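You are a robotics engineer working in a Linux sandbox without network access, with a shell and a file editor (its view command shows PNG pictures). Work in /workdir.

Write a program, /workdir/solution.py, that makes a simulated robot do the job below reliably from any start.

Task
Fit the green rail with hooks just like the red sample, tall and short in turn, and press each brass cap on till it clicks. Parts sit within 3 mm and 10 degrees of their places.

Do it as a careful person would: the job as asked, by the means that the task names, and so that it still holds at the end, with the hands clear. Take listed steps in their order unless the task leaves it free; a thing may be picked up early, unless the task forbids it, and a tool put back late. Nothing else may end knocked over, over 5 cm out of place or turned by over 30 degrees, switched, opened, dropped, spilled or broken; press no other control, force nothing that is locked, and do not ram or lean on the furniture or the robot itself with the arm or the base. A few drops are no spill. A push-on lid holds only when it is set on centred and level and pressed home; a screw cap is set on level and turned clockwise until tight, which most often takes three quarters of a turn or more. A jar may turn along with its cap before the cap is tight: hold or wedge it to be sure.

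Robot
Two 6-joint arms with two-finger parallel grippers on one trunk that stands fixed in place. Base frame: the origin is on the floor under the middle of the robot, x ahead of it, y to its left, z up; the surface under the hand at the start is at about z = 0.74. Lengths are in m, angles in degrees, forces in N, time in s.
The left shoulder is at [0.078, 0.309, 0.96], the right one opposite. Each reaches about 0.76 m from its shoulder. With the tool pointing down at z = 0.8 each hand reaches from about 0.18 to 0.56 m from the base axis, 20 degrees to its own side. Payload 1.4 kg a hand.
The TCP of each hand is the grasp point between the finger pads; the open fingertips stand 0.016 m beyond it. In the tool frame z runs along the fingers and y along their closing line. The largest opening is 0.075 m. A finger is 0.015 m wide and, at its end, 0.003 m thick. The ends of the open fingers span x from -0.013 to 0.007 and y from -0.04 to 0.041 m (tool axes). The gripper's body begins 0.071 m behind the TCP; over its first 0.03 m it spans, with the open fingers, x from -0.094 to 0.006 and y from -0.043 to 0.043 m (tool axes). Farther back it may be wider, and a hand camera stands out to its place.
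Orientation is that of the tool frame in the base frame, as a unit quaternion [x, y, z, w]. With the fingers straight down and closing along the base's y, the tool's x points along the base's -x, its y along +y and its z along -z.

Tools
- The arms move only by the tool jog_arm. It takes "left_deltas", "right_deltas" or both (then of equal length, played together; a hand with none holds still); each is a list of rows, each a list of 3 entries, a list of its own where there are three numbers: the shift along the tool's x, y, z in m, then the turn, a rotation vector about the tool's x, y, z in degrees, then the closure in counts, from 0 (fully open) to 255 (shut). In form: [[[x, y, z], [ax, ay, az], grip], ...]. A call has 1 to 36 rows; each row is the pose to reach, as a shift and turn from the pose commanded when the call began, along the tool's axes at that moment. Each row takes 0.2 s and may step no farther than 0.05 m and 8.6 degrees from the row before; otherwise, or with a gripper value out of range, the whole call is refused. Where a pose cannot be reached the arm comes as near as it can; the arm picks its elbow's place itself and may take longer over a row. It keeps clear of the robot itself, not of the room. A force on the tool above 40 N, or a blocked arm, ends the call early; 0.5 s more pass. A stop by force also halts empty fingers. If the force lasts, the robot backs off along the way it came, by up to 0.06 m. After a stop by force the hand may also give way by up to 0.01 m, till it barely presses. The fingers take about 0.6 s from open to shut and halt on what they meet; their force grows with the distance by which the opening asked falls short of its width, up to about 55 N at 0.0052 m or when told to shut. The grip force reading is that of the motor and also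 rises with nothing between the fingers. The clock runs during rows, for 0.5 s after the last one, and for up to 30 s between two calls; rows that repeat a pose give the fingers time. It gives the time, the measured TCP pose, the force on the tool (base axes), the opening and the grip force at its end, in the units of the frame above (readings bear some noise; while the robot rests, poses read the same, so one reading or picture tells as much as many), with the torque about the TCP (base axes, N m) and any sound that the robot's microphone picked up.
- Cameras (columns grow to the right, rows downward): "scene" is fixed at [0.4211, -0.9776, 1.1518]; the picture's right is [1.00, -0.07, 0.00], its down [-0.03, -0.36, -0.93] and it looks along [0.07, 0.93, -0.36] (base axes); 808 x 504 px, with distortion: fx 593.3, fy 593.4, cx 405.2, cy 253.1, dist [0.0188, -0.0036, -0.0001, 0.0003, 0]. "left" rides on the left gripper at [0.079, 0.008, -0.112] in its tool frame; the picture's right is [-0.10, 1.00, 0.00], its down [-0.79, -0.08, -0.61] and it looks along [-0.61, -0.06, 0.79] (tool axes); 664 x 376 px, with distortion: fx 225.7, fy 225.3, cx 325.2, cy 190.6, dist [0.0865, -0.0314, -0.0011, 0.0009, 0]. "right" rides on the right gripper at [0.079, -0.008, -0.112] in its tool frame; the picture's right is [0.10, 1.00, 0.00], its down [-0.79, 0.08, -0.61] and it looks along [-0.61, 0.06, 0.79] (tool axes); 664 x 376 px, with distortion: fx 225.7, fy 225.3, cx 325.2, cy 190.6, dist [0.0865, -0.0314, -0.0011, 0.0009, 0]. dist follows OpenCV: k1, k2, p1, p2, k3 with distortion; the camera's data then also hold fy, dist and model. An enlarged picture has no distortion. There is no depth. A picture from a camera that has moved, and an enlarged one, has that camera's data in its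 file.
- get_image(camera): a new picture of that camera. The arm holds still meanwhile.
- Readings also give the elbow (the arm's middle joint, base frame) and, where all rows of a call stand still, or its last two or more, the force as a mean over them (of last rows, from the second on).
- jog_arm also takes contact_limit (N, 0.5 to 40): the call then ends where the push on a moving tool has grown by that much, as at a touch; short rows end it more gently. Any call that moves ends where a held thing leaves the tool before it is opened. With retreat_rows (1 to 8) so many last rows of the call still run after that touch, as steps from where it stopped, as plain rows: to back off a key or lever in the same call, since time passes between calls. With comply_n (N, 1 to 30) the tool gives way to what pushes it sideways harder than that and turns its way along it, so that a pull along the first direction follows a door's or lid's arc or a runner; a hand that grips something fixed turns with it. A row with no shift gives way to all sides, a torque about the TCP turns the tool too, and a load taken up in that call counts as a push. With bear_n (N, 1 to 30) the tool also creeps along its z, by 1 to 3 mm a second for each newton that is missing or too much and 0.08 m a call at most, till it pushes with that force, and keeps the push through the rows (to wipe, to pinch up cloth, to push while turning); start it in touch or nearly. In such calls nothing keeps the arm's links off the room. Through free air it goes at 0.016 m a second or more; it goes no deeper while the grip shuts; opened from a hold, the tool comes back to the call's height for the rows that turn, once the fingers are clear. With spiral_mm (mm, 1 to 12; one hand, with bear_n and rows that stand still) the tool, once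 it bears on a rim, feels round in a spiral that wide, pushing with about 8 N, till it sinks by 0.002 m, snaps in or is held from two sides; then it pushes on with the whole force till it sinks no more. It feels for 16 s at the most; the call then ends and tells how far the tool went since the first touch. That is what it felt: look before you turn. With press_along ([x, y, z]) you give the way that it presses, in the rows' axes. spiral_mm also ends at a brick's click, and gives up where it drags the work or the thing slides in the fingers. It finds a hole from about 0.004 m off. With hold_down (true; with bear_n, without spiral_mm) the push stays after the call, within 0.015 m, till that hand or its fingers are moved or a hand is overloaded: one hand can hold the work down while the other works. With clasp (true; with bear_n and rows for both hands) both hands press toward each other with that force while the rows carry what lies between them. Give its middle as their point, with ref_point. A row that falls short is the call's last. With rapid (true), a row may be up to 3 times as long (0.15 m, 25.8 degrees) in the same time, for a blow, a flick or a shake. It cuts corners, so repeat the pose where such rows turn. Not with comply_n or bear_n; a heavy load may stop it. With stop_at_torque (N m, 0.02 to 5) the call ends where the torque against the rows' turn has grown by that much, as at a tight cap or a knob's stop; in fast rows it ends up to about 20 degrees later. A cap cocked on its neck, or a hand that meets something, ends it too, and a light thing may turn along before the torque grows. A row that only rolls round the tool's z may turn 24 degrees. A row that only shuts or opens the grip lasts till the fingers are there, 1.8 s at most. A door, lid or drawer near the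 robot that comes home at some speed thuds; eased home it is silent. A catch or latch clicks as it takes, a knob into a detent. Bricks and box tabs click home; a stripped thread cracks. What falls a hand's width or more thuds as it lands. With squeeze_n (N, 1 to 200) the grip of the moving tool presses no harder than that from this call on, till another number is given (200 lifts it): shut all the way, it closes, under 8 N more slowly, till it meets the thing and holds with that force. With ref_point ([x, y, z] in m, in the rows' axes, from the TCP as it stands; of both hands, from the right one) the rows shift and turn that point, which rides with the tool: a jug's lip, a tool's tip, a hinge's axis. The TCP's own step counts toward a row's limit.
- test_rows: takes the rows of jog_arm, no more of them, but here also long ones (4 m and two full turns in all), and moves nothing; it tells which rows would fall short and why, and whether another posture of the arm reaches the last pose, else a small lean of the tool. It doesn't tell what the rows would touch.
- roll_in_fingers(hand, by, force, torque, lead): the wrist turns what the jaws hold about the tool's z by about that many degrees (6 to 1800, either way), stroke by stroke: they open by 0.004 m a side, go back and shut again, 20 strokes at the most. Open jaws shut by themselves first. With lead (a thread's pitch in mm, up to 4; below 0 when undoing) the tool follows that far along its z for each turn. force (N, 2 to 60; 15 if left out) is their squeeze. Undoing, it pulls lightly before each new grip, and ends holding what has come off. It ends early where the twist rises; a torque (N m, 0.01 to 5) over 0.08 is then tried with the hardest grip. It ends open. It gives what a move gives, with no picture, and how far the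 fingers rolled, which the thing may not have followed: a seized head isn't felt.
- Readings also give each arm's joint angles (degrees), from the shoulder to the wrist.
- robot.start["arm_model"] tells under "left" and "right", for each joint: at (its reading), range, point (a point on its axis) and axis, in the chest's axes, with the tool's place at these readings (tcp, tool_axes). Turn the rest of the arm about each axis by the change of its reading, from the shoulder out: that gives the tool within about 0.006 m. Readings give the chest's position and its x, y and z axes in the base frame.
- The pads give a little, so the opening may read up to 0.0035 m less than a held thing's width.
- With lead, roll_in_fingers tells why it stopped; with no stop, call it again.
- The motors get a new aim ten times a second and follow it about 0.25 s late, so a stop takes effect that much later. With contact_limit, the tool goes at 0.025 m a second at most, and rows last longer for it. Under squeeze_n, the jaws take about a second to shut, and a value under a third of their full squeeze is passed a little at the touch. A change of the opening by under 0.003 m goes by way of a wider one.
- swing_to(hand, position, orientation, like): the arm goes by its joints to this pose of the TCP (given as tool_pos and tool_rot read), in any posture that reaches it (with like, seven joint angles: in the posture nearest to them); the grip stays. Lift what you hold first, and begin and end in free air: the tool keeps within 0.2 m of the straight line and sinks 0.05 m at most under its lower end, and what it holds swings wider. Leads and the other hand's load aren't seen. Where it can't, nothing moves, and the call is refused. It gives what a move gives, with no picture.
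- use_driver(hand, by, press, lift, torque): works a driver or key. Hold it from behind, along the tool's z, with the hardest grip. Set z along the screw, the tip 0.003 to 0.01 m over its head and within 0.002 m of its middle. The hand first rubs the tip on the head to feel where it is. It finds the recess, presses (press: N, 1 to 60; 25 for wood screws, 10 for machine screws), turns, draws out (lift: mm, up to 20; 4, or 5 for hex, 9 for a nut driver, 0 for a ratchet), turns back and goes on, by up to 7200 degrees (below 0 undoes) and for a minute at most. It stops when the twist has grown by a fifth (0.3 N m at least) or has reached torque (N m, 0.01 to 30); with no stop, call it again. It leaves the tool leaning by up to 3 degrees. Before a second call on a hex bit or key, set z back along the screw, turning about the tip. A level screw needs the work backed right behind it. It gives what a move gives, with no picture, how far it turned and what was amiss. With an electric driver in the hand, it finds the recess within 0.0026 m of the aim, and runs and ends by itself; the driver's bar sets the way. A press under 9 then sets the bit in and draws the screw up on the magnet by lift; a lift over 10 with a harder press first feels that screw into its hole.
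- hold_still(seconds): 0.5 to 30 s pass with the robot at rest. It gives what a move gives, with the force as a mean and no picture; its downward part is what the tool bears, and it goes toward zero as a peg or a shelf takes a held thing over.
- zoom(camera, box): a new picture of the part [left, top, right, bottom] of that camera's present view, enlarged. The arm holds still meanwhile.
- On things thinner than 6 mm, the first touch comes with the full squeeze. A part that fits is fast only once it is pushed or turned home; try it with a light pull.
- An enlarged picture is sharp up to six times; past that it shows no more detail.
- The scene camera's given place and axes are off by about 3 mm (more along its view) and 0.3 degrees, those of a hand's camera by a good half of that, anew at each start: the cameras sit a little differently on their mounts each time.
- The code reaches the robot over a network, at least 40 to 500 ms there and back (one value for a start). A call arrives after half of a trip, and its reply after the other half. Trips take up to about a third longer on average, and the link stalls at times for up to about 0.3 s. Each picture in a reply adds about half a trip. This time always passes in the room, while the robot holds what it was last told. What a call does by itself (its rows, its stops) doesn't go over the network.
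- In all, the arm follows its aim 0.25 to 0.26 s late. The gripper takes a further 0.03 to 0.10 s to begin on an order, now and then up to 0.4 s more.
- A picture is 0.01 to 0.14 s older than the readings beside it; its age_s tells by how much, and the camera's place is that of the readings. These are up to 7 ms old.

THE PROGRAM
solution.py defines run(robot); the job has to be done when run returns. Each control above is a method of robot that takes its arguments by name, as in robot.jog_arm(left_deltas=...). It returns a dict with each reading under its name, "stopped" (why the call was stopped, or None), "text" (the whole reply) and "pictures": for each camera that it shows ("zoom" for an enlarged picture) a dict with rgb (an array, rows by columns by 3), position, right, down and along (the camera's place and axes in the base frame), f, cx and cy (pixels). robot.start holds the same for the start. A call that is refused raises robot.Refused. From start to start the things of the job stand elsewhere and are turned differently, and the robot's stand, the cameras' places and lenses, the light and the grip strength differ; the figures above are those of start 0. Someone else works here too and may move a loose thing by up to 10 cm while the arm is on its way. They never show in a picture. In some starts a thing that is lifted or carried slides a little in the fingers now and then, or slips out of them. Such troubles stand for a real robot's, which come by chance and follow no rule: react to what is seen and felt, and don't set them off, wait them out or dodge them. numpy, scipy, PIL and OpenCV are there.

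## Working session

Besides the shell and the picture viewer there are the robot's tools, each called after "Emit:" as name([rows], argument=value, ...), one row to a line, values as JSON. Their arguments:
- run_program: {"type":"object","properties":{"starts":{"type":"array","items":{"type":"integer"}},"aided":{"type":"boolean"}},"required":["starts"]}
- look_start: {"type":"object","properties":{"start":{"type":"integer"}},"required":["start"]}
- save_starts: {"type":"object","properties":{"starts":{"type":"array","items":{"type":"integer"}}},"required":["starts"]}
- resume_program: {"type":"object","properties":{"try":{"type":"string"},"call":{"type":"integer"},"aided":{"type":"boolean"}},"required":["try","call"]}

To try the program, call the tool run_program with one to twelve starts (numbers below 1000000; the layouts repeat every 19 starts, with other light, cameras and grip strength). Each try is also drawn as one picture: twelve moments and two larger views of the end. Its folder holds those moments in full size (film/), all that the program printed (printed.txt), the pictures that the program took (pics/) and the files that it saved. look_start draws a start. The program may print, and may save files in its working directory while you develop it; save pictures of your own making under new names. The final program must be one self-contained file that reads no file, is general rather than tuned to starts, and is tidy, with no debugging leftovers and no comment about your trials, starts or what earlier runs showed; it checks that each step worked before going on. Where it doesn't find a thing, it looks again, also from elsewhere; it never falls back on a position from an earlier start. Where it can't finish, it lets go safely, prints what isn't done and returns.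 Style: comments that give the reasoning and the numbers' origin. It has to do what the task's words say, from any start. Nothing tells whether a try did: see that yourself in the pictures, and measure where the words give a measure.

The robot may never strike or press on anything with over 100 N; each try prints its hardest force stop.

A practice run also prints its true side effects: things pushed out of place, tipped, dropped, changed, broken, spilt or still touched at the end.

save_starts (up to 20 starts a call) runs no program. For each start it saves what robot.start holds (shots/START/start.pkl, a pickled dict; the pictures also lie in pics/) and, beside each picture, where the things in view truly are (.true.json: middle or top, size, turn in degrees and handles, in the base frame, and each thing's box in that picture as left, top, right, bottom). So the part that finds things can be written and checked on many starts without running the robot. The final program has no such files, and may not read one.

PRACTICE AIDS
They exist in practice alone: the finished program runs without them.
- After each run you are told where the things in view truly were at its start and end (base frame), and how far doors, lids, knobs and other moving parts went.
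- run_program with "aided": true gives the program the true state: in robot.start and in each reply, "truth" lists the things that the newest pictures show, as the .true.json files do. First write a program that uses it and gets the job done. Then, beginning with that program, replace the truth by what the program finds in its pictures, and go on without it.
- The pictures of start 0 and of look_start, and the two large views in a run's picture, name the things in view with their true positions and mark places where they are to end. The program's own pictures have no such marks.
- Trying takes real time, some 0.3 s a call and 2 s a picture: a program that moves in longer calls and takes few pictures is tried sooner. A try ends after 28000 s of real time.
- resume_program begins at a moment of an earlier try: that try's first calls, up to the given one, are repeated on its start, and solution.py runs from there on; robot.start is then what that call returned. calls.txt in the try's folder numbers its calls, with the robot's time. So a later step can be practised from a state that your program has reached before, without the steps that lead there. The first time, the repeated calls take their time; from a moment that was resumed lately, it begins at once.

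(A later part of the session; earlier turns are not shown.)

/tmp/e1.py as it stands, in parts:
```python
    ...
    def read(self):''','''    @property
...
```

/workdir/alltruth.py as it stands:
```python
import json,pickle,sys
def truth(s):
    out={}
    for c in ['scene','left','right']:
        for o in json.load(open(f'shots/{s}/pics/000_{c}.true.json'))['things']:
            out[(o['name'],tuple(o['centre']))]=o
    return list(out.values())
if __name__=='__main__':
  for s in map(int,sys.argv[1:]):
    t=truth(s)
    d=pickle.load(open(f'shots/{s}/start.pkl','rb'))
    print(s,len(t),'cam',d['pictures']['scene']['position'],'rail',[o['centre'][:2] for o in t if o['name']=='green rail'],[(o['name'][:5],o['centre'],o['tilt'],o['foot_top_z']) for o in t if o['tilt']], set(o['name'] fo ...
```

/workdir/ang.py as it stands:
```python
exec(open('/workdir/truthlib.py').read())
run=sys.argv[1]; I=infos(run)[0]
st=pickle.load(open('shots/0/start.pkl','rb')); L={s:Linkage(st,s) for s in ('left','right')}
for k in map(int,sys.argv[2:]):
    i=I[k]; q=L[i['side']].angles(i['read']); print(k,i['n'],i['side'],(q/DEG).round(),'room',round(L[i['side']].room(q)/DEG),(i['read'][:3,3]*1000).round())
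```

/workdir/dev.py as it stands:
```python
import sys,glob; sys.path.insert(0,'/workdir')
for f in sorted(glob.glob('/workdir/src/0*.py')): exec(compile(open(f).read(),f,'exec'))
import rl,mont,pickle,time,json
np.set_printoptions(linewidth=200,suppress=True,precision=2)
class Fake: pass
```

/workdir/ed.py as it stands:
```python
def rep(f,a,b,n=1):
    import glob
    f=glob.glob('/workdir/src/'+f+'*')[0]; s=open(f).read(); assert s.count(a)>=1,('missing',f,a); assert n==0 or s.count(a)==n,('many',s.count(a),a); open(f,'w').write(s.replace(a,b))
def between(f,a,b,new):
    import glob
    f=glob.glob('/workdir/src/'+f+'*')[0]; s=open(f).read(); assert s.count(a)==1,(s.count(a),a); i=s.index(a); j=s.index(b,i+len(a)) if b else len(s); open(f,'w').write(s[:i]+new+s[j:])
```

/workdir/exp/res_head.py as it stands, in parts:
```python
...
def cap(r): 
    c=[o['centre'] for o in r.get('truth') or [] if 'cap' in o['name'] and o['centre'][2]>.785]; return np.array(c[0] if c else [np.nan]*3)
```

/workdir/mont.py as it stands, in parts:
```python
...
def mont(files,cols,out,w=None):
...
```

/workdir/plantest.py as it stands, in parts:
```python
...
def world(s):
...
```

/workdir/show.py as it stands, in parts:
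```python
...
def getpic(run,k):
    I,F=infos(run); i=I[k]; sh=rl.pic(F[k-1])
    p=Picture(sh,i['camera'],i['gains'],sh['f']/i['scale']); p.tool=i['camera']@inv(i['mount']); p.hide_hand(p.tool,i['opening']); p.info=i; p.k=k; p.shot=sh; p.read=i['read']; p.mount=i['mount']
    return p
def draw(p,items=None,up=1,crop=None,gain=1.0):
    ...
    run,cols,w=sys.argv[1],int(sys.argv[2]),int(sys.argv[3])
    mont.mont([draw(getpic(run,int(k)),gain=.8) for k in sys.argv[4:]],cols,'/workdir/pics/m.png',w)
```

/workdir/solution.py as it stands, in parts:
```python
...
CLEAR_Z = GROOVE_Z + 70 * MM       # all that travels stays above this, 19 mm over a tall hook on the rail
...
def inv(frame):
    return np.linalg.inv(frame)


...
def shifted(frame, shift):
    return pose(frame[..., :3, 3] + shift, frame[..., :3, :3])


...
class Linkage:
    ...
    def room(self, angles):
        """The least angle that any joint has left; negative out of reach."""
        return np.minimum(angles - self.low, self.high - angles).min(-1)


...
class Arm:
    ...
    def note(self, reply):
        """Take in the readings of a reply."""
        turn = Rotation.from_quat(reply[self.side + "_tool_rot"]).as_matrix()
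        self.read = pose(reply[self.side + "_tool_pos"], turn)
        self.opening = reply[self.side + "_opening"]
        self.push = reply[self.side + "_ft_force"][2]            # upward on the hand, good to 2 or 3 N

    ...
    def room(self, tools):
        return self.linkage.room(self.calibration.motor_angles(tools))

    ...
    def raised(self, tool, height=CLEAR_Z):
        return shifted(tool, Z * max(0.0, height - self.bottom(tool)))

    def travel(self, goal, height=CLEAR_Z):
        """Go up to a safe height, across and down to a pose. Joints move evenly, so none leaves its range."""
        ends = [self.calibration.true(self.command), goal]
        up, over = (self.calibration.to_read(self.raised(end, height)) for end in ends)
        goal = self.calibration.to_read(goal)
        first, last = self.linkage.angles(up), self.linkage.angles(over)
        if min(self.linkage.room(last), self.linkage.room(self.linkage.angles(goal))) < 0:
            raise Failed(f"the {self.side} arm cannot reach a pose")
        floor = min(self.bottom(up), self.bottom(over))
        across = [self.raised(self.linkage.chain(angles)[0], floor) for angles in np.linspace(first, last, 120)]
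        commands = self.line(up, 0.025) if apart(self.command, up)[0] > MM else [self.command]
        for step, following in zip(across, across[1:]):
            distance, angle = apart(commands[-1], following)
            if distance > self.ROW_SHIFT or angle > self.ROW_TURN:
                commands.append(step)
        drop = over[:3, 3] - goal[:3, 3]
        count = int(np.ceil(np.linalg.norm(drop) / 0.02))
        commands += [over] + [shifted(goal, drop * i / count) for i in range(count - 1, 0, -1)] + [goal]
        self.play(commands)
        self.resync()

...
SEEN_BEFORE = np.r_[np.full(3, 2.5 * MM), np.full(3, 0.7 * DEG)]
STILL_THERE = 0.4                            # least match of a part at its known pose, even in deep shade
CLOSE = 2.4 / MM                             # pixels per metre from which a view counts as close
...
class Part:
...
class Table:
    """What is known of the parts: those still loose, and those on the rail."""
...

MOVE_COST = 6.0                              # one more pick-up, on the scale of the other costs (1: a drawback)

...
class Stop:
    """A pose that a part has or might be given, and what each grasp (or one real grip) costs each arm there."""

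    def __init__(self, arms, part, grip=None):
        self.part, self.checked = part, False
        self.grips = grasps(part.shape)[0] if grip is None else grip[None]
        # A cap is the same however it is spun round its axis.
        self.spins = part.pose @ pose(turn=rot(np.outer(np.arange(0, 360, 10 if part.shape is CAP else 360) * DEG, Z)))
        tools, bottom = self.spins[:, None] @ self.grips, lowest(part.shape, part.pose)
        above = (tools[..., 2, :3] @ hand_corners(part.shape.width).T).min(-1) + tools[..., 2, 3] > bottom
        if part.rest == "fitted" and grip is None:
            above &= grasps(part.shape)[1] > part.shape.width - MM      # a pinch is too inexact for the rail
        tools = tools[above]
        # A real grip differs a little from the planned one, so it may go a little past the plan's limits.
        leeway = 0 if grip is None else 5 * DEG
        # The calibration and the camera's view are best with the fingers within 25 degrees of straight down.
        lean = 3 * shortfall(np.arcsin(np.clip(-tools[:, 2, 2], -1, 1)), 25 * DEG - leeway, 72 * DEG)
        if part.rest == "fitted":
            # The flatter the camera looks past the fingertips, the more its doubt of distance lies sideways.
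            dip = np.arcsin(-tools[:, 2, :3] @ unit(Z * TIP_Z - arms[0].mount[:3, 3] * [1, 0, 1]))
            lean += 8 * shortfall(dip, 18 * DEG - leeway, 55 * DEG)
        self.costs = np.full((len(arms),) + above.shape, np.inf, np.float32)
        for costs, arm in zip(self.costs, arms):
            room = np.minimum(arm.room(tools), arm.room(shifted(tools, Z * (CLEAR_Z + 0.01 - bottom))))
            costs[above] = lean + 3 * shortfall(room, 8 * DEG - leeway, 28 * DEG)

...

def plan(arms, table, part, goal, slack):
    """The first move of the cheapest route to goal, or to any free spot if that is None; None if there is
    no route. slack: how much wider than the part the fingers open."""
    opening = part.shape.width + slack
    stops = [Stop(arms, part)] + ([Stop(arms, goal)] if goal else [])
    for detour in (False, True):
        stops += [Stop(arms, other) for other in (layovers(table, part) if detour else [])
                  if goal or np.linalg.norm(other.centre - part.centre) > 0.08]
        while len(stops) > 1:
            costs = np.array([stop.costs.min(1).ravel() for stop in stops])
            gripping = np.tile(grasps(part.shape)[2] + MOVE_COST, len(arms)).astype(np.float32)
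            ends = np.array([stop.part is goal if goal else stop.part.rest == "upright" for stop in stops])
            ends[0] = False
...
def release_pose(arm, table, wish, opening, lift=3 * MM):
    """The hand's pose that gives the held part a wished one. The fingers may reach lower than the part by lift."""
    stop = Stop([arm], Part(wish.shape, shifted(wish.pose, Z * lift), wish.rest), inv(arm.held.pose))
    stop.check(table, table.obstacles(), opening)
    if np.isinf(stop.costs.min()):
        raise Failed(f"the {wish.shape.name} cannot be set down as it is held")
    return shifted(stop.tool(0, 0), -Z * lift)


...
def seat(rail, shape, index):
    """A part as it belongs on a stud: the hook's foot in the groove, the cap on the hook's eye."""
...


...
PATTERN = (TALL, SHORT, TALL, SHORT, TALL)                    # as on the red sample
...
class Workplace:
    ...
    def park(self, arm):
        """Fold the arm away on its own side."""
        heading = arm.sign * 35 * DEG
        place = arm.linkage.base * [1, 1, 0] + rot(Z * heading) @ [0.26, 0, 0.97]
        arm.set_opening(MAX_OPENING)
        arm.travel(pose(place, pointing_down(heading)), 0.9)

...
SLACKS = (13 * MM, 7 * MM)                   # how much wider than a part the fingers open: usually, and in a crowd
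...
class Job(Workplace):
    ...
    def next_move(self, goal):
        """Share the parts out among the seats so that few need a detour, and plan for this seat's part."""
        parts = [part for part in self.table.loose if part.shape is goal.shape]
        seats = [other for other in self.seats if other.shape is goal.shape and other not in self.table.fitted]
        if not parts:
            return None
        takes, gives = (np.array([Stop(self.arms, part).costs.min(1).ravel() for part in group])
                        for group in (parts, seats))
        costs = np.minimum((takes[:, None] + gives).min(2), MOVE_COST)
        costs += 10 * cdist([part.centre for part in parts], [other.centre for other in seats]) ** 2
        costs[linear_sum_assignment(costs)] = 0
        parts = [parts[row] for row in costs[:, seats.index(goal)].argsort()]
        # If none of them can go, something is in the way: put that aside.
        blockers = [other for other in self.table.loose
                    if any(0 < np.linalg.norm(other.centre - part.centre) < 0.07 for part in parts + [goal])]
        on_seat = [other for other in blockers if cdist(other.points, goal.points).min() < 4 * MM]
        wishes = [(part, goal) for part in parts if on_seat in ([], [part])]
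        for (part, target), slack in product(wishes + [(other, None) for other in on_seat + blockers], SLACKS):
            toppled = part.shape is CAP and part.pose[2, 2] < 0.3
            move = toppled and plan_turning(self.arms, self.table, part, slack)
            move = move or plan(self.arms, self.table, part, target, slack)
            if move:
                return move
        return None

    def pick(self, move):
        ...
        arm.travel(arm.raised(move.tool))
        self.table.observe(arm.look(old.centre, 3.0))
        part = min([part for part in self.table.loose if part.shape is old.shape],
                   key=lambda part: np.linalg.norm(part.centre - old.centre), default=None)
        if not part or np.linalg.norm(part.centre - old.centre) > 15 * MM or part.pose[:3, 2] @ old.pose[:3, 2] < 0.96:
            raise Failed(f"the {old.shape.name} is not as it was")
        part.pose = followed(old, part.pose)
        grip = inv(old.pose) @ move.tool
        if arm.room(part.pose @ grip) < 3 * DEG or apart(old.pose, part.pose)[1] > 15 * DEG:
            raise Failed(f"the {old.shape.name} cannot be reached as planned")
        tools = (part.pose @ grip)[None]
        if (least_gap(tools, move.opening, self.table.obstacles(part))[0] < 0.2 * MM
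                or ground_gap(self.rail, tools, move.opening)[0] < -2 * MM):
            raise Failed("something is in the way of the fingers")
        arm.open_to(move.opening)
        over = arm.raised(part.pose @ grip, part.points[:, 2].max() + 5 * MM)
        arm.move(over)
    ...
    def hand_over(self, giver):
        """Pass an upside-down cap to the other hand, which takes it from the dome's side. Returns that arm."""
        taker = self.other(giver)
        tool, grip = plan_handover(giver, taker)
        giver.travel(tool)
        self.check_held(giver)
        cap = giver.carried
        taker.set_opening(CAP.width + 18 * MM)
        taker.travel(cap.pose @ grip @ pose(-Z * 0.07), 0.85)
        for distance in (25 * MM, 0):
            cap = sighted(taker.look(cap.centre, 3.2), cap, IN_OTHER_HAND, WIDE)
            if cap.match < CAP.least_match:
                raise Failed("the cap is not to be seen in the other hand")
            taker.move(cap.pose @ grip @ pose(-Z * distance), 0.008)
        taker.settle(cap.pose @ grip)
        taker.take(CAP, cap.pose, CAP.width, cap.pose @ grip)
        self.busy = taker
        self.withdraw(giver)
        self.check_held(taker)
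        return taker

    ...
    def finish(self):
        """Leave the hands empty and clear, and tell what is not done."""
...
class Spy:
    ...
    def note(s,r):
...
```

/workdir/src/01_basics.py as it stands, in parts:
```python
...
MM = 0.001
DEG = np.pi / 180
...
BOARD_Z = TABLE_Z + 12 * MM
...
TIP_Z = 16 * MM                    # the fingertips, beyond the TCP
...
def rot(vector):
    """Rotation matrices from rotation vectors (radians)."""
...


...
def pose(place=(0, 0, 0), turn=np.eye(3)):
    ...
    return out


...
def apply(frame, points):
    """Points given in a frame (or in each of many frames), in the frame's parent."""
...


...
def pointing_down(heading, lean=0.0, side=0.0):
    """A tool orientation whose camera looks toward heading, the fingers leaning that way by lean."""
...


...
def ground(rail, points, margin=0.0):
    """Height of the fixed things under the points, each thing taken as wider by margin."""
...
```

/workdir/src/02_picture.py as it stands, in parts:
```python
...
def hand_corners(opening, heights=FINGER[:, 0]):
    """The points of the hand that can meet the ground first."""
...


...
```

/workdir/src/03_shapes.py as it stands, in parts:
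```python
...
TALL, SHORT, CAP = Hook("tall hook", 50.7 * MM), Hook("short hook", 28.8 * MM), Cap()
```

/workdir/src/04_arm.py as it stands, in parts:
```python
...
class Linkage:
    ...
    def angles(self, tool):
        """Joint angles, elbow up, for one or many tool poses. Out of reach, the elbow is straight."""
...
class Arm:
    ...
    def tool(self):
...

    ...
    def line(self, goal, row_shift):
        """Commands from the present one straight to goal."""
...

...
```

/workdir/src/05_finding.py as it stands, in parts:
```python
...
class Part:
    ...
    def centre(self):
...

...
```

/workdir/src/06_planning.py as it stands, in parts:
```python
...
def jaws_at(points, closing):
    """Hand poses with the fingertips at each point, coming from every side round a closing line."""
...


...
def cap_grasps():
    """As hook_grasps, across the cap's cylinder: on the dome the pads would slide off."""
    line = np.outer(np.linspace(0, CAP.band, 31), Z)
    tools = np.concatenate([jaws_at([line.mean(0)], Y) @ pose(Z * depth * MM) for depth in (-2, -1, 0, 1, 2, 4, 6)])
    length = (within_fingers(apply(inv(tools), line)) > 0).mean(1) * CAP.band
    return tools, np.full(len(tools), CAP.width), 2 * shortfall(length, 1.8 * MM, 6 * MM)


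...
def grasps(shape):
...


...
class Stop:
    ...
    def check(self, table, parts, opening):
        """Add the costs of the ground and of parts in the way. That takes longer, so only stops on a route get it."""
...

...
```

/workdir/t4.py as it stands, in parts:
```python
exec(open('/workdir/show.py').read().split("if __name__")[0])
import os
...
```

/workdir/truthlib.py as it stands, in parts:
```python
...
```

```bash
cd /workdir && export OMP_NUM_THREADS=1; cat > t3.py <<'E'
exec(open('/workdir/plantest.py').read().split("if __name__")[0])
arms,tb=world(7); tb.loose=[]; a=arms[1]
print(a.linkage.lengths*1000,a.linkage.wrist*1000,a.linkage.base*1000)
for roll in (0,20,40,90):
  for lean in (35,40,45,50,55,60,70,80):
    R=rot(-Y*lean*DEG)@pointing_down(roll*DEG)
    r=np.arange(0.55,0.85,0.002); tips=np.c_[a.linkage.base[0]+r,np.full(len(r),a.linkage.base[1]),np.full(len(r),BOARD_Z+5.5*MM)]
    T=pose(tips-R[:,2]*TIP_Z,R); q=a.linkage.angles(T)
    out=[]
    for e in (22,14,8):
        i=np.nonzero(q[:,2]>e*DEG)[0].max(); out.append(f'e{e}: {r[i]*1000:.0f} (pitch {q[i,3]/DEG:.0f} sh {q[i,1]/DEG:.0f})')
    c=apply(T[0],hand_corners(0.035))[:,2]-BOARD_Z
    print('roll',roll,'lean',lean,*out,'fingers',round(c[:56].min()*1000,1),'camera',round(c[-8:].min()*1000,1))
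E
python3 t3.py; grep -h "ERR" runs/0{10,16,20,21,24}_*/dbg.txt | grep "upright" | grep -E " 0\.0[0-9] ERR" | cut -c1-150
```

```text
[ 19.94 264.   252.24  73.97] [ -43.99   -0.07 -166.35] [  59.9 -300.   959.9]
roll 0 lean 35 e22: 636 (pitch 47 sh 75) e14: 642 (pitch 51 sh 79) e8: 644 (pitch 53 sh 81) fingers 2.6 camera 53.1
roll 0 lean 40 e22: 656 (pitch 41 sh 76) e14: 662 (pitch 45 sh 80) e8: 664 (pitch 46 sh 82) fingers 2.3 camera 41.0
roll 0 lean 45 e22: 676 (pitch 34 sh 78) e14: 682 (pitch 39 sh 82) e8: 684 (pitch 41 sh 84) fingers 2.0 camera 28.6
roll 0 lean 50 e22: 694 (pitch 28 sh 79) e14: 700 (pitch 32 sh 83) e8: 702 (pitch 34 sh 85) fingers 1.7 camera 16.0
roll 0 lean 55 e22: 710 (pitch 21 sh 81) e14: 716 (pitch 25 sh 85) e8: 718 (pitch 27 sh 87) fingers 1.3 camera 2.2
roll 0 lean 60 e22: 724 (pitch 14 sh 83) e14: 730 (pitch 18 sh 86) e8: 732 (pitch 20 sh 88) fingers 0.9 camera -12.3
roll 0 lean 70 e22: 746 (pitch -0 sh 87) e14: 752 (pitch 4 sh 91) e8: 754 (pitch 6 sh 92) fingers 0.1 camera -40.9
roll 0 lean 80 e22: 758 (pitch -15 sh 92) e14: 764 (pitch -10 sh 96) e8: 766 (pitch -8 sh 98) fingers -0.6 camera -68.0
roll 20 lean 35 e22: 638 (pitch 47 sh 75) e14: 644 (pitch 51 sh 79) e8: 646 (pitch 53 sh 81) fingers -1.2 camera 52.1
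roll 20 lean 40 e22: 658 (pitch 40 sh 76) e14: 664 (pitch 44 sh 80) e8: 666 (pitch 46 sh 82) fingers -2.0 camera 39.9
roll 20 lean 45 e22: 678 (pitch 34 sh 78) e14: 684 (pitch 39 sh 82) e8: 686 (pitch 41 sh 84) fingers -2.8 camera 27.4
roll 20 lean 50 e22: 696 (pitch 28 sh 80) e14: 700 (pitch 31 sh 82) e8: 704 (pitch 35 sh 86) fingers -3.5 camera 14.7
roll 20 lean 55 e22: 712 (pitch 21 sh 82) e14: 716 (pitch 24 sh 84) e8: 720 (pitch 28 sh 88) fingers -4.2 camera 1.5
roll 20 lean 60 e22: 726 (pitch 14 sh 83) e14: 732 (pitch 19 sh 87) e8: 734 (pitch 21 sh 90) fingers -5.0 camera -13.1
roll 20 lean 70 e22: 746 (pitch -1 sh 87) e14: 752 (pitch 3 sh 91) e8: 754 (pitch 5 sh 92) fingers -6.3 camera -41.7
roll 20 lean 80 e22: 758 (pitch -15 sh 93) e14: 762 (pitch -12 sh 95) e8: 766 (pitch -8 sh 99) fingers -7.2 camera -68.9
roll 40 lean 35 e22: 644 (pitch 46 sh 76) e14: 650 (pitch 51 sh 80) e8: 652 (pitch 53 sh 82) fingers -4.3 camera 57.1
roll 40 lean 40 e22: 664 (pitch 40 sh 77) e14: 670 (pitch 44 sh 81) e8: 672 (pitch 46 sh 83) fingers -5.4 camera 45.5
roll 40 lean 45 e22: 682 (pitch 33 sh 78) e14: 688 (pitch 37 sh 82) e8: 690 (pitch 39 sh 84) fingers -6.5 camera 33.6
roll 40 lean 50 e22: 700 (pitch 27 sh 80) e14: 706 (pitch 31 sh 84) e8: 708 (pitch 34 sh 86) fingers -7.5 camera 21.4
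roll 40 lean 55 e22: 714 (pitch 20 sh 81) e14: 720 (pitch 23 sh 85) e8: 724 (pitch 28 sh 89) fingers -8.5 camera 9.1
roll 40 lean 60 e22: 728 (pitch 13 sh 84) e14: 734 (pitch 17 sh 88) e8: 736 (pitch 19 sh 89) fingers -9.5 camera -3.5
roll 40 lean 70 e22: 748 (pitch -1 sh 88) e14: 754 (pitch 3 sh 92) e8: 756 (pitch 5 sh 94) fingers -11.2 camera -31.3
roll 40 lean 80 e22: 756 (pitch -16 sh 93) e14: 762 (pitch -12 sh 97) e8: 764 (pitch -10 sh 98) fingers -14.2 camera -58.0
roll 90 lean 35 e22: 670 (pitch 44 sh 77) e14: 676 (pitch 48 sh 81) e8: 680 (pitch 52 sh 85) fingers -6.3 camera 90.3
roll 90 lean 40 e22: 688 (pitch 37 sh 79) e14: 694 (pitch 41 sh 83) e8: 696 (pitch 43 sh 85) fingers -7.7 camera 82.7
roll 90 lean 45 e22: 704 (pitch 30 sh 81) e14: 710 (pitch 34 sh 84) e8: 712 (pitch 36 sh 86) fingers -9.0 camera 74.5
roll 90 lean 50 e22: 718 (pitch 23 sh 82) e14: 724 (pitch 27 sh 86) e8: 728 (pitch 32 sh 90) fingers -10.2 camera 65.7
roll 90 lean 55 e22: 730 (pitch 16 sh 85) e14: 736 (pitch 20 sh 88) e8: 740 (pitch 25 sh 92) fingers -11.3 camera 56.5
roll 90 lean 60 e22: 740 (pitch 10 sh 87) e14: 746 (pitch 14 sh 91) e8: 748 (pitch 15 sh 92) fingers -12.3 camera 47.0
roll 90 lean 70 e22: 752 (pitch -5 sh 92) e14: 758 (pitch -1 sh 96) e8: 760 (pitch 1 sh 97) fingers -13.8 camera 26.9
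roll 90 lean 80 e22: 752 (pitch -20 sh 97) e14: 758 (pitch -15 sh 101) e8: 760 (pitch -13 sh 103) fingers -23.9 camera 6.2
[595 848s] sighted pic123 upright [0. -0.2 0.1] [-0. -0. -0.] 0.00 ERR [-49.7 -56.9 -0.1] tilt 0/0
[416 646s] sighted pic95 upright [0. 0. 0.] [-0. 0. -0.] 0.00 ERR [-48.3 -33. -0. ] tilt 0/0
[458 656s] sighted pic99 upright [0. 0. 0.] [-0. -0. 0.] 0.00 ERR [-15.2 48.4 -0. ] tilt 0/0
[634 1120s] sighted pic127 upright [0. 0. 0.] [-0. -0. 0.] 0.00 ERR [47.3 -48.9 -0. ] tilt 0/0
[674 1270s] sighted pic138 upright [0. 0. 0.] [-0. 0. 0.] 0.00 ERR [13.7 -47.9 -0.1] tilt 0/1
[459 911s] sighted pic102 upright [0. 0. 0.] [0. 0. 0.] 0.00 ERR [16.1 -82.4 -0. ] tilt 0/0
[553 1154s] sighted pic114 upright [0. 0. 0.] [0. 0. 0.] 0.00 ERR [-96.4 -5.9 -0. ] tilt 0/0
[490 954s] sighted pic105 upright [0. 0. 0.] [-0. 0. 0.] 0.00 ERR [91.2 2.8 -0.1] tilt 0/0
[489 911s] sighted pic104 upright [0. 0. 0.] [-0. 0. 0.] 0.00 ERR [86. 7.9 -0. ] tilt 0/0
```

```bash
cd /workdir; cat mkres.py | cut -c1-250; ls -t exp | head; grep -A3 "TROUBLE the cap has been moved" runs/024_start43/dbg.txt | cut -c1-150; tail -c 1200 $(ls -t exp/*.py | grep -v "res_head\|debug" | head -1)
```

```text
# python3 mkres.py START exp/file.py : solution.py = src + S0 (start readings w/o pictures) + file
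import sys,pickle,glob,re,numpy as np
d=pickle.load(open(f'/workdir/shots/{sys.argv[1]}/start.pkl','rb'))
f=lambda v:v.tolist() if isinstance(v,np.ndarray) else v
S={k:f(v) for k,v in d.items() if k not in('pictures','text','truth')}
S['pictures']={s:{k:f(v) for k,v in d['pictures'][s].items() if k!='rgb'} for s in('left','right')}
src=''.join(open(p).read() for p in sorted(glob.glob('/workdir/src/0*.py')))
open('/workdir/solution.py','w').write(src+f"\nS0={S!r}\ndef log(*a): pass\nfor _p in S0['pictures'].values(): _p['rgb']=np.zeros((376,664,3),np.uint8)\n"+'''
class R0:
    def __init__(s,r): s.r=r; s.start=S0; s.last=r.start; s.zoom=r.zoom
    def jog_arm(s,**k): s.last=s.r.jog_arm(**k); return s.last
def mk(robot,side):
    a=Arm(R0(robot),side); a.note(robot.start); a.command=a.read; a.grip=255; return a
np.set_printoptions(linewidth=200,suppress=True,precision=0)
'''+open(sys.argv[2]).read())
debug.py
res35.py
res_head.py
e5.py
e4.py
kinfit2.py
kinfit.py
railfit.py
e3.py
kin0.py
[489 911s] TROUBLE the cap has been moved
[495 919s] pic105 0.2s 5 | cap upright [673 -273 759] 1.00
[497 923s] pic106 0.2s 5 | cap upright [632 -205 759] 0.99 ; cap upright [673 -274 759] 0.98
[497 923s] MOVE 5 right cap upright [672.9 -273.9 759. ] w 22 lean 36 -> upright [310. -10. 747.]

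def run(robot):
    a=mk(robot,'right'); L=a.linkage
    def meas():
        r=robot.zoom(camera='right',box=[300,150,380,200]); read=camera_pose(r['pictures']['zoom'])@inv(a.given_mount)
        tip=apply(read,Z*0.012); o=min([o for o in r['truth'] if 'cap' in o['name']],key=lambda o:np.linalg.norm(o['centre']-tip))
        return (o['centre']-tip)*1000
    def both(tag):
        e=meas(); a.play([a.command]*12); f=meas(); print(tag,L.angles(a.read)/DEG,e-f)
    s0=a.command; q0=L.angles(s0)
    a.play(a.line(shifted(s0,Z*0.075),0.012))
    near=shifted(s0,[-0.11,-0.02,0.13])
    a.play(a.line(near,0.035)); both('near')
    for e in (28,20):
        q=q0.copy(); q[2]=e*DEG; q[1]=(70-e/2)*DEG; q[3]=q0[1:4].sum()-q[1]-q[2]
        a.play(a.line(L.chain(q)[0],0.035)); both('far')
        a.play(a.line(near,0.035)); both('near')
    for q in ([12,0,120,45,0,0],[12,28,77,60,0,0],[12,28,77,60,65,0],[12,28,77,60,-65,0],[12,28,77,60,0,0],[12,50,90,-60,65,90],[12,50,90,-60,0,90],[-40,28,77,60,0,-90],[12,28,77,85,0,0],[12,28,77,10,0,0],[12,10,135,10,0,0],[12,28,77,60,0,0]):
        a.travel(L.chain(np.array(q)*DEG)[0],0.88); both('q')
```

```bash
cd /workdir && export OMP_NUM_THREADS=1; cat > t3.py <<'E'
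exec(open('/workdir/plantest.py').read().split("if __name__")[0])
r=np.random.default_rng(0); a=r.uniform(0,2*np.pi,20000); d=r.uniform(.05,.1,20000); mv=np.c_[d*np.cos(a),d*np.sin(a)]
P=[]
for s in range(19):
    arms,tb=world(s)
    for p in tb.loose:
        if p.shape is CAP:
            q=p.centre[:2]+mv; D=np.minimum(*[np.linalg.norm(q-x.linkage.base[:2],axis=1) for x in arms]); P.append([(D>t).mean() for t in (.68,.69,.705,.712,.73,.745)])
print(len(P),np.mean(P,0)*100)
E
python3 t3.py; grep -B6 -A14 "TROUBLE the tall hook has been moved" runs/021_start31/dbg.txt | cut -c1-160;  grep -h "out of reach" runs/024_start26/dbg.txt | cut -c1-400
```

```text
95 [2.3  1.46 0.59 0.34 0.04 0.  ]
[460 929s] lower 747.2 1.0 14.6
[461 930s] lower 747.2 2.1 13.8
[465 935s] pic96 0.2s 6 | tall upright [351 332 756] 1.00
[465 935s] MOVE 4 left tall hook upright [351.1 332. 756.5] w 14 lean 6 -> fitted [442.7 124.5 780.3]
[468 944s] pic97 1.5s 6 | 
[471 951s] sighted pic98 upright [0.3 -1.4 0.9] [0.4 -0.5 -0.2] 0.38 ERR [0.8 -0.3 -1.3] tilt 0/1 yaw 0
[471 951s] TROUBLE the tall hook has been moved
[477 962s] pic99 0.2s 6 | tall upright [352 332 757] 0.95
[479 964s] pic100 0.2s 6 | tall upright [352 330 757] 0.90
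[479 964s] MOVE 4 left tall hook upright [351.9 330.5 756.6] w 14 lean 5 -> fitted [442.7 124.5 780.3]
[481 968s] pic101 1.5s 5 | 
[481 968s] TROUBLE the tall hook is not as it was
[487 979s] pic102 0.2s 6 | tall upright [352 332 757] 0.93
[489 982s] pic103 0.9s 6 | tall upright [352 331 757] 0.88
[491 986s] pic104 0.3s 6 | tall upright [352 332 756] 0.98
[491 986s] MOVE 4 left tall hook upright [351.7 331.6 756.3] w 14 lean 6 -> fitted [442.7 124.5 780.3]
[493 992s] pic105 1.4s 6 | 
[496 999s] sighted pic106 upright [0.4 -1.2 0.8] [0.8 -1.4 -1.8] 0.52 ERR [0.7 -0.1 -1.1] tilt 0/2 yaw 3
[503 1009s] shut 13.6 14.2 miss [-0.1 -0.2 -0.2]
[507 1019s] sighted pic108 held [0.3 -0. 0.3] [0.4 -0.4 0.3] 0.63 ERR [0.3 -0.2 -1.1] tilt 1/0 yaw 1
[507 1019s] sighted pic108 held [-0.6 0. 1. ] [0.4 -0.6 0.6] 0.62 ERR [1.2 -0.3 -1.9] tilt 1/1 yaw 1
[274 616s] !! None ['right hand out of reach, approached as far as the arm can: row 4 (row 4: joint 4 at its end (1 is at the shoulder); short by 0.003 m and 0.0 degrees)']
```

```bash
cd /workdir && export OMP_NUM_THREADS=1; cat > t3.py <<'E'
exec(open('/workdir/show.py').read().split("if __name__")[0])
L=[('021_start31',97),('021_start31',98),('021_start35',92),('021_start39',54)]
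a=[];b=[]
for r,k in L:
    p=getpic(r,k); h,w=p.clear.shape; c=lambda im: im[:, int(w*2*.22):int(w*2*.78)]
    a.append(c(draw(p,[],2,None,.8))); p.shot['rgb']=np.repeat((p.steel*255).astype(np.uint8)[...,None],3,2); b.append(c(draw(p,[],2,None,1)))
mont.mont(a+b,4,'/workdir/pics/m.png',420)
E
python3 t3.py
```

```text
(no output)
```

View /workdir/pics/m.png

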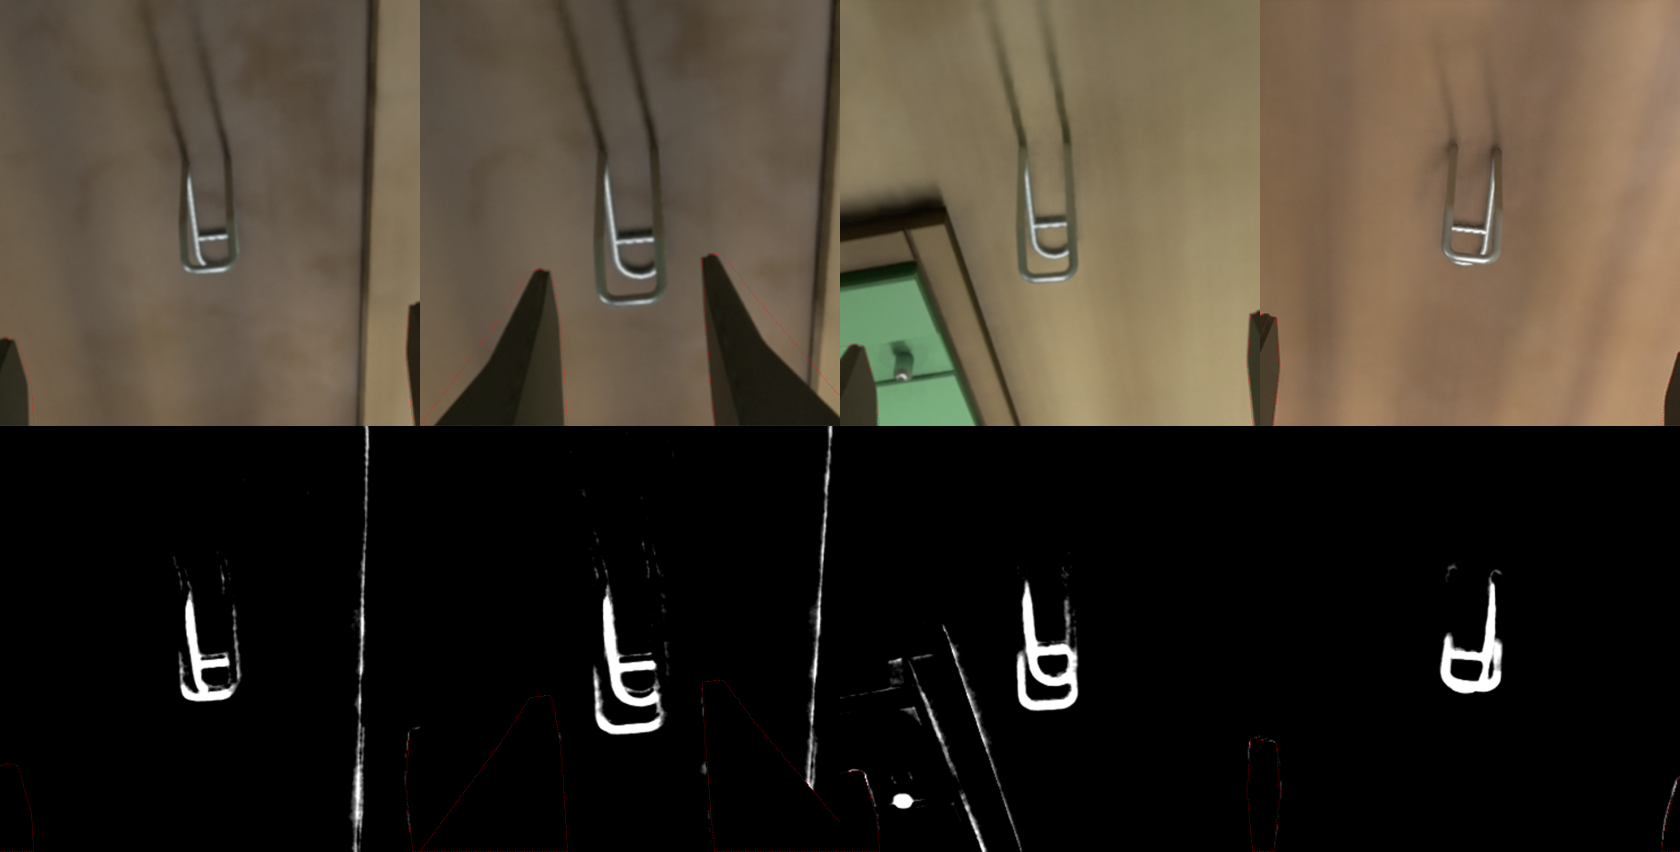

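```bash
cd /workdir && export OMP_NUM_THREADS=1; cat > t3.py <<'E'
exec(open('/workdir/plantest.py').read().split("if __name__")[0])
for s in (26,0,7,13):
  arms,tb=world(s); arm=arms[1]; print(s,arm.linkage.base,arm.linkage.high/DEG)
  for r,z,l in ((.26,.97,0),(.26,.97,10),(.28,.97,10)):
    heading = arm.sign * 35 * DEG
    place = arm.linkage.base * [1, 1, 0] + rot(Z * heading) @ [r, 0, z]
    print('  ',arm.linkage.angles(pose(place, pointing_down(heading,l*DEG)))/DEG)
E
python3 t3.py; sed -n 270,276p runs/024_start26/calls.txt; grep -B12 "TROUBLE the right arm fell" runs/024_start26/dbg.txt | grep -v lower| cut -c1-150; grep "MOVE 1" runs/024_start26/dbg.txt; python3 ang.py 024_start26 65 66 67
```

```text
270 604.7 s jog_arm
271 606.5 s jog_arm
272 606.6 s zoom
273 614.7 s jog_arm
274 616.1 s jog_arm
275 617.4 s jog_arm
276 618.4 s jog_arm
[251 575s] shut 14.0 14.2 miss [0.1 0.8 -0.1]
[255 585s] sighted pic64 held [-0.2 0.6 -0.1] [0.5 -0.1 0.8] 0.97 ERR [-0. 0.2 -1.3] tilt 1/1 yaw 1
[255 585s] sighted pic64 held [-1.8 0.5 1.2] [0.4 -1.2 0.9] 0.97 ERR [1.7 0.3 -2.7] tilt 1/1 yaw 0
[255 585s] firm
[263 595s] over pic65 [0.3 -0.3 0.2] ERR [-0.8 1. -0.9] tilt 2/0 yaw -0
[272 606s] sighted pic66 fitted [0.6 0.2 0.1] [1. 0.3 0.3] 1.00 ERR [-1.2 -0.1 -0.5] tilt 0/1 yaw -0
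[272 606s] MOVE 2 left tall hook upright [564.7 91.8 768.6] w 14 lean 17 -> fitted [446.2 36.5 780.3]
[274 616s] !! None ['right hand out of reach, approached as far as the arm can: row 4 (row 4: joint 4 at its end (1 is at the shoulder); short by 0.00
[274 616s] TROUBLE the right arm fell short of a pose
[239 554s] MOVE 1 right short hook upright [504. -271.6 760.2] w 14 lean 1 -> fitted [448.8 -47.5 772. ]
65 263 right [32. 61. 39. 80.  1. 31.] room 22 [435. -32. 801.]
66 272 right [32. 59. 32. 89.  0. 31.] room 13 [434. -33. 848.]
67 281 right [31. 37. 64. 64.  2. 36.] room 38 [434. -42. 884.]Traceback (most recent call last):
  File "/workdir/t3.py", line 3, in <module>
    arms,tb=world(s); arm=arms[1]; print(s,arm.linkage.base,arm.linkage.high/DEG)
            ~~~~~^^^
  File "<string>", line 7, in world
  File "/workdir/alltruth.py", line 5, in truth
    for o in json.load(open(f'shots/{s}/pics/000_{c}.true.json'))['things']:
                       ~~~~^^^^^^^^^^^^^^^^^^^^^^^^^^^^^^^^^^^^^
FileNotFoundError: [Errno 2] No such file or directory: 'shots/45/pics/000_scene.true.json'
```

```bash
cd /workdir && export OMP_NUM_THREADS=1; sed -i 's/for s in (26,0,7,13)/for s in (0,7)/' t3.py; python3 t3.py
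```

```text
0 [ 0.06 -0.3   0.96] [172.99 118.02 161.21 101.78  88.   118.  ]
   [-35.     6.99  85.64  87.37   0.     0.  ]
   [-35.    -2.25  94.38  77.87  -0.     0.  ]
   [-35.     2.09  90.04  77.87  -0.     0.  ]
7 [ 0.06 -0.3   0.96] [172.99 118.   161.23 101.77  88.   117.99]
   [-35.01   6.98  85.66  87.36   0.    -0.01]
   [-35.01  -2.26  94.39  77.87   0.    -0.01]
   [-35.01   2.08  90.06  77.86   0.    -0.01]
```

```bash
cd /workdir && PYTHONPATH=. python3 - <<'E'
from ed import *
rep('07','arm.travel(pose(place, pointing_down(heading)), 0.9)','arm.travel(pose(place, pointing_down(heading)))')
rep('08','taker.travel(cap.pose @ grip @ pose(-Z * 0.07), 0.85)','taker.travel(cap.pose @ grip @ pose(-Z * 0.07))')
rep('04','def travel(self, goal, height=CLEAR_Z):','def travel(self, goal):')
rep('04','self.raised(end, height)','self.raised(end)')
rep('04','"""Go up to a safe height,','"""Go up to the safe height,')
rep('05','STILL_THERE = 0.4                            # least match of a part at its known pose, even in deep shade','STILL_THERE = 0.3                            # least match of a part at its known pose, even if its uprights do not show')
rep('06','''    def __init__(self, arms, part, grip=None):
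''','''    def __init__(self, arms, part, grip=None, leeway=0.0):
        """leeway: the angle by which the joints and the hand's lean may go past their usual limits."""
''')
rep('06','''        # A real grip differs a little from the planned one, so it may go a little past the plan's limits.
        leeway = 0 if grip is None else 5 * DEG
''','')
rep('06','''    stop = Stop([arm], Part(wish.shape, shifted(wish.pose, Z * lift), wish.rest), inv(arm.held.pose))
''','''    # A real grip differs a little from the planned one, so it may go a little past the plan's limits.
    stop = Stop([arm], Part(wish.shape, shifted(wish.pose, Z * lift), wish.rest), inv(arm.held.pose), LEEWAY)
''')
rep('06','''MOVE_COST = 6.0 ''','''LEEWAY = 5 * DEG                             # of the 8 degrees that a plan keeps from the joints' ends
MOVE_COST = 6.0 ''')
rep('06','def plan(arms, table, part, goal, slack):','def plan(arms, table, part, goal, slack, leeway=0.0):')
rep('06','stops = [Stop(arms, part)] +','stops = [Stop(arms, part, leeway=leeway)] +')
rep('08','''        wishes = [(part, goal) for part in parts if on_seat in ([], [part])]
        for (part, target), slack in product(wishes + [(other, None) for other in on_seat + blockers], SLACKS):
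''','''        # A cap that leans would be held some degrees askew and might not click, so it is set down level first.
        wishes = [(part, None if part.shape is CAP and part.rest != "upright" else goal)
                  for part in parts if on_seat in ([], [part])]
        wishes += [(other, None) for other in on_seat + blockers]
        for leeway, (part, target), slack in product((0.0, LEEWAY), wishes, SLACKS):
''')
rep('08','plan(self.arms, self.table, part, target, slack)','plan(self.arms, self.table, part, target, slack, leeway)')
rep('08','if arm.room(part.pose @ grip) < 3 * DEG or','if arm.room(part.pose @ grip) < DEG or')
E
cat > exp/far.py <<'E'

def log(*a):
    if not a[0].startswith(('   sighted','   over','      lower')): print(*a)
    elif a[0]=='   sighted':
        t=[o['centre'] for o in TR[0] if 'cap' in o['name']]; c=apply(a[3],CAP.centre); print('sighted',c*1000,round(a[4],2))
TR=[None]
class P:
    def __init__(s,r): s.r=r; s.start=S0; s.Refused=r.Refused; s.jog_arm=r.jog_arm
    def zoom(s,**k): r=s.r.zoom(**k); TR[0]=r['truth']; return r
def run(robot):
    job=Job(P(robot)); np.set_printoptions(precision=1)
    for a in job.arms: a.note(robot.start); a.command=a.read
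    rail=pose([0.4528,0.0365,0])
    def locate():
        job.rail,job.table=rail,Table(rail)
        job.seats=[seat(rail,shape,i%5) for i,shape in enumerate(PATTERN+(CAP,)*5)]; job.table.fitted=job.seats[:9]
    job.locate_rail=locate
    try: job.run()
    finally:
        print([(p.shape.name,p.centre*1000) for p in job.table.loose]); job.finish()
E
python3 mkres.py 26 exp/far.py; python3 -m py_compile solution.py; tail -1 runs/024_start26/calls.txt
```

```text
614 1131.2 s jog_arm
```

Emit:
resume_program(try="024_start26", call=614, aided=true)

```text
start 26: the program ran to its end; ended at 1511 s after 165 calls; force stops 0; side effects: none; picture: runs/025_start26/film.png
truly, at the start (base frame, m): tall wire hook middle [0.573, 0.103, 0.777], turned -99.0 degrees; short wire hook middle [0.503, -0.263, 0.766], turned 161.0 degrees; tall wire hook middle [0.498, -0.177, 0.777], turned 103.0 degrees; short wire hook middle [0.43, 0.364, 0.766], turned 115.0 degrees; tall wire hook middle [0.514, 0.216, 0.777], turned -55.0 degrees; brass dome cap middle [0.615, 0.156, 0.759], turned 149.0 degrees; brass dome cap middle [0.385, 0.029, 0.747], turned -139.0 degrees; brass dome cap middle [0.583, 0.262, 0.759], turned -80.0 degrees; brass dome cap middle [0.588, -0.277, 0.759], turned 115.0 degrees; brass dome cap middle [0.618, -0.015, 0.759], turned 63.0 degrees
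truly, at the end (base frame, m): tall wire hook middle [0.456, 0.049, 0.789], turned -91.0 degrees; short wire hook middle [0.455, -0.034, 0.778], turned -89.0 degrees; tall wire hook middle [0.454, -0.118, 0.789], turned -91.0 degrees; short wire hook middle [0.454, 0.133, 0.778], turned -90.0 degrees; tall wire hook middle [0.455, 0.218, 0.789], turned -90.0 degrees; brass dome cap middle [0.468, 0.134, 0.774], turned 154.0 degrees; brass dome cap middle [0.468, -0.034, 0.774], turned -109.0 degrees; brass dome cap middle [0.468, 0.05, 0.774], turned -61.0 degrees; brass dome cap middle [0.468, -0.118, 0.774], turned 115.0 degrees; brass dome cap middle [0.708, -0.011, 0.759], turned 60.0 degrees
mount left [-1.1 -1.3  1.4]
calibrated 9 1.2206436938005576
touch [0.3 0.3 0.7] miss 0.1 sigma 1.8
touch [0.6 0.3 0.8] miss 2.2 sigma 2.5
touch [0.6 0.  0.8] miss 1.0 sigma 0.8
mount right [-2.  -1.3  0.8]
calibrated 9 1.1253476077447204
touch [ 0.3 -0.3  0.7] miss -0.9 sigma 1.8
touch [ 0.6 -0.3  0.8] miss 1.7 sigma 2.4
touch [ 0.6 -0.   0.8] miss -0.3 sigma 0.8
NOMOVE 9
NOMOVE 9
NOMOVE 9
[('cap', array([706.5, -26.9, 759. ]))]
Not done: the cap on stud 5 from the right.
```

```bash
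cd /workdir && export OMP_NUM_THREADS=1; cat > t3.py <<'E'
exec(open('/workdir/plantest.py').read().split("if __name__")[0])
arms,tb=world(7); tb.loose=[]; a=arms[1]; T,W,C=grasps(CAP); print(len(T))
for r in range(676,724,4):
    p=Part(CAP,pose(a.linkage.base*[1,1,0]+rot(Z*23*DEG)@[r*MM,0,BOARD_Z]),'upright'); row=[]
    for lw in (0,LEEWAY):
        s=Stop([a],p,leeway=lw); s.check(tb,[p],35*MM); c=(s.costs.min(1)+C)[0]; g=c.argmin(); t=s.tool(0,g)
        row.append(f'{c.min():5.1f} lean {np.arccos(-t[2,2])/DEG:.0f} tip {apply(T[g],Z*TIP_Z)*1000} grip {C[g]:.1f} room {a.room(t)/DEG:.0f}' if np.isfinite(c.min()) else '-')
    print(r,*row,sep=' | ')
E
python3 t3.py | grep -v "\- | -"; PYTHONPATH=. python3 - <<'E'
from ed import *
rep('06','''    tools = np.concatenate([jaws_at([line.mean(0)], Y) @ pose(Z * depth * MM) for depth in (-2, -1, 0, 1, 2, 4, 6)])
''','''    # Fingers that come in flat, at the end of the arm's reach, must aim higher to clear the ground.
    aims = [(CAP.band / 2, depth) for depth in (-2, -1, 0, 1, 2, 4, 6)] + [(6 * MM, depth) for depth in (0, 1, 2)]
    tools = np.concatenate([jaws_at([Z * height], Y) @ pose(Z * depth * MM) for height, depth in aims])
''')
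E
python3 t3.py | grep -v "\- | -"
```

```text
370
676 |   5.1 lean 48 tip [-0.74  0.    5.02] grip 1.2 room 19 |   4.2 lean 48 tip [-0.74  0.    5.02] grip 1.2 room 19
680 | - |   4.9 lean 48 tip [-0.74  0.    5.02] grip 1.2 room 16
548
676 |   2.8 lean 54 tip [0.81 0.   5.41] grip 0.3 room 32 |   2.5 lean 54 tip [0.81 0.   5.41] grip 0.3 room 32
680 |   2.8 lean 54 tip [0.81 0.   5.41] grip 0.3 room 29 |   2.5 lean 54 tip [0.81 0.   5.41] grip 0.3 room 29
684 |   3.0 lean 54 tip [0.81 0.   5.41] grip 0.3 room 27 |   2.6 lean 54 tip [0.81 0.   5.41] grip 0.3 room 27
688 |   3.2 lean 54 tip [0.81 0.   5.41] grip 0.3 room 24 |   2.7 lean 54 tip [0.81 0.   5.41] grip 0.3 room 24
692 |   3.7 lean 54 tip [0.81 0.   5.41] grip 0.3 room 21 |   3.0 lean 54 tip [0.81 0.   5.41] grip 0.3 room 21
696 |   4.3 lean 54 tip [0.81 0.   5.41] grip 0.3 room 18 |   3.4 lean 54 tip [0.81 0.   5.41] grip 0.3 room 18
700 |   5.3 lean 54 tip [0.81 0.   5.41] grip 0.3 room 15 |   4.1 lean 54 tip [0.81 0.   5.41] grip 0.3 room 15
704 | - |   5.0 lean 54 tip [0.81 0.   5.41] grip 0.3 room 11
```

```bash
cd /workdir && cp exp/far.py exp/far2.py && cat >> exp/far2.py <<'E'
_plan=plan
def plan(arms,table,part,goal,slack,leeway=0.0): return _plan(arms,table,part,goal,slack,leeway*1.59)
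E
python3 mkres.py 26 exp/far2.py; python3 -m py_compile solution.py
```

```text
(no output)
```

Emit:
resume_program(try="024_start26", call=614, aided=true)

```text
start 26: the program ran to its end; ended at 1653 s after 236 calls; force stops 0; side effects: none; picture: runs/026_start26/film.png
truly, at the start (base frame, m): tall wire hook middle [0.573, 0.103, 0.777], turned -99.0 degrees; short wire hook middle [0.503, -0.263, 0.766], turned 161.0 degrees; tall wire hook middle [0.498, -0.177, 0.777], turned 103.0 degrees; short wire hook middle [0.43, 0.364, 0.766], turned 115.0 degrees; tall wire hook middle [0.514, 0.216, 0.777], turned -55.0 degrees; brass dome cap middle [0.615, 0.156, 0.759], turned 149.0 degrees; brass dome cap middle [0.385, 0.029, 0.747], turned -139.0 degrees; brass dome cap middle [0.583, 0.262, 0.759], turned -80.0 degrees; brass dome cap middle [0.588, -0.277, 0.759], turned 115.0 degrees; brass dome cap middle [0.618, -0.015, 0.759], turned 63.0 degrees
truly, at the end (base frame, m): tall wire hook middle [0.456, 0.049, 0.789], turned -91.0 degrees; short wire hook middle [0.455, -0.034, 0.778], turned -89.0 degrees; tall wire hook middle [0.454, -0.118, 0.789], turned -91.0 degrees; short wire hook middle [0.454, 0.133, 0.778], turned -90.0 degrees; tall wire hook middle [0.455, 0.217, 0.789], turned -90.0 degrees; brass dome cap middle [0.468, 0.134, 0.774], turned 154.0 degrees; brass dome cap middle [0.468, -0.034, 0.774], turned -109.0 degrees; brass dome cap middle [0.468, 0.05, 0.774], turned -61.0 degrees; brass dome cap middle [0.468, -0.118, 0.774], turned 115.0 degrees; brass dome cap middle [0.467, 0.218, 0.774], turned -153.0 degrees
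mount left [-1.  -1.2  1.5]
calibrated 9 1.2220216700584083
touch [0.3 0.3 0.7] miss -0.1 sigma 1.8
touch [0.6 0.3 0.8] miss 2.8 sigma 2.5
touch [0.6 0.  0.8] miss -0.1 sigma 0.8
mount right [-2.3 -1.9  0.6]
calibrated 9 1.1849633338861236
touch [ 0.3 -0.3  0.7] miss -0.6 sigma 1.8
touch [ 0.6 -0.3  0.8] miss 1.6 sigma 2.4
touch [ 0.6 -0.   0.8] miss -0.1 sigma 0.8
MOVE 9 right cap upright [706.6 -26.7 759.1] w 22 lean 54 -> upright [350.   0. 747.]
sighted [708.1 -22.6 758. ] 0.97
   shut 20.7 22.0 miss [-0.4 -0.  -0.3]
sighted [348.6  -0.5 841. ] 0.89
sighted [349.6   0.5 840.9] 0.83
   firm
MOVE 9 left cap upright [351.    1.8 747. ] w 22 lean 0 -> fitted [466.8 204.5 773.4]
sighted [348.9  -0.2 746.9] 0.98
   shut 20.4 22.0 miss [-0.1  0.   0.4]
sighted [466.3 205.5 840.1] 0.91
sighted [466.5 205.6 839.5] 0.94
   firm
sighted [435.4 204.2 771.8] 0.97
[]
```

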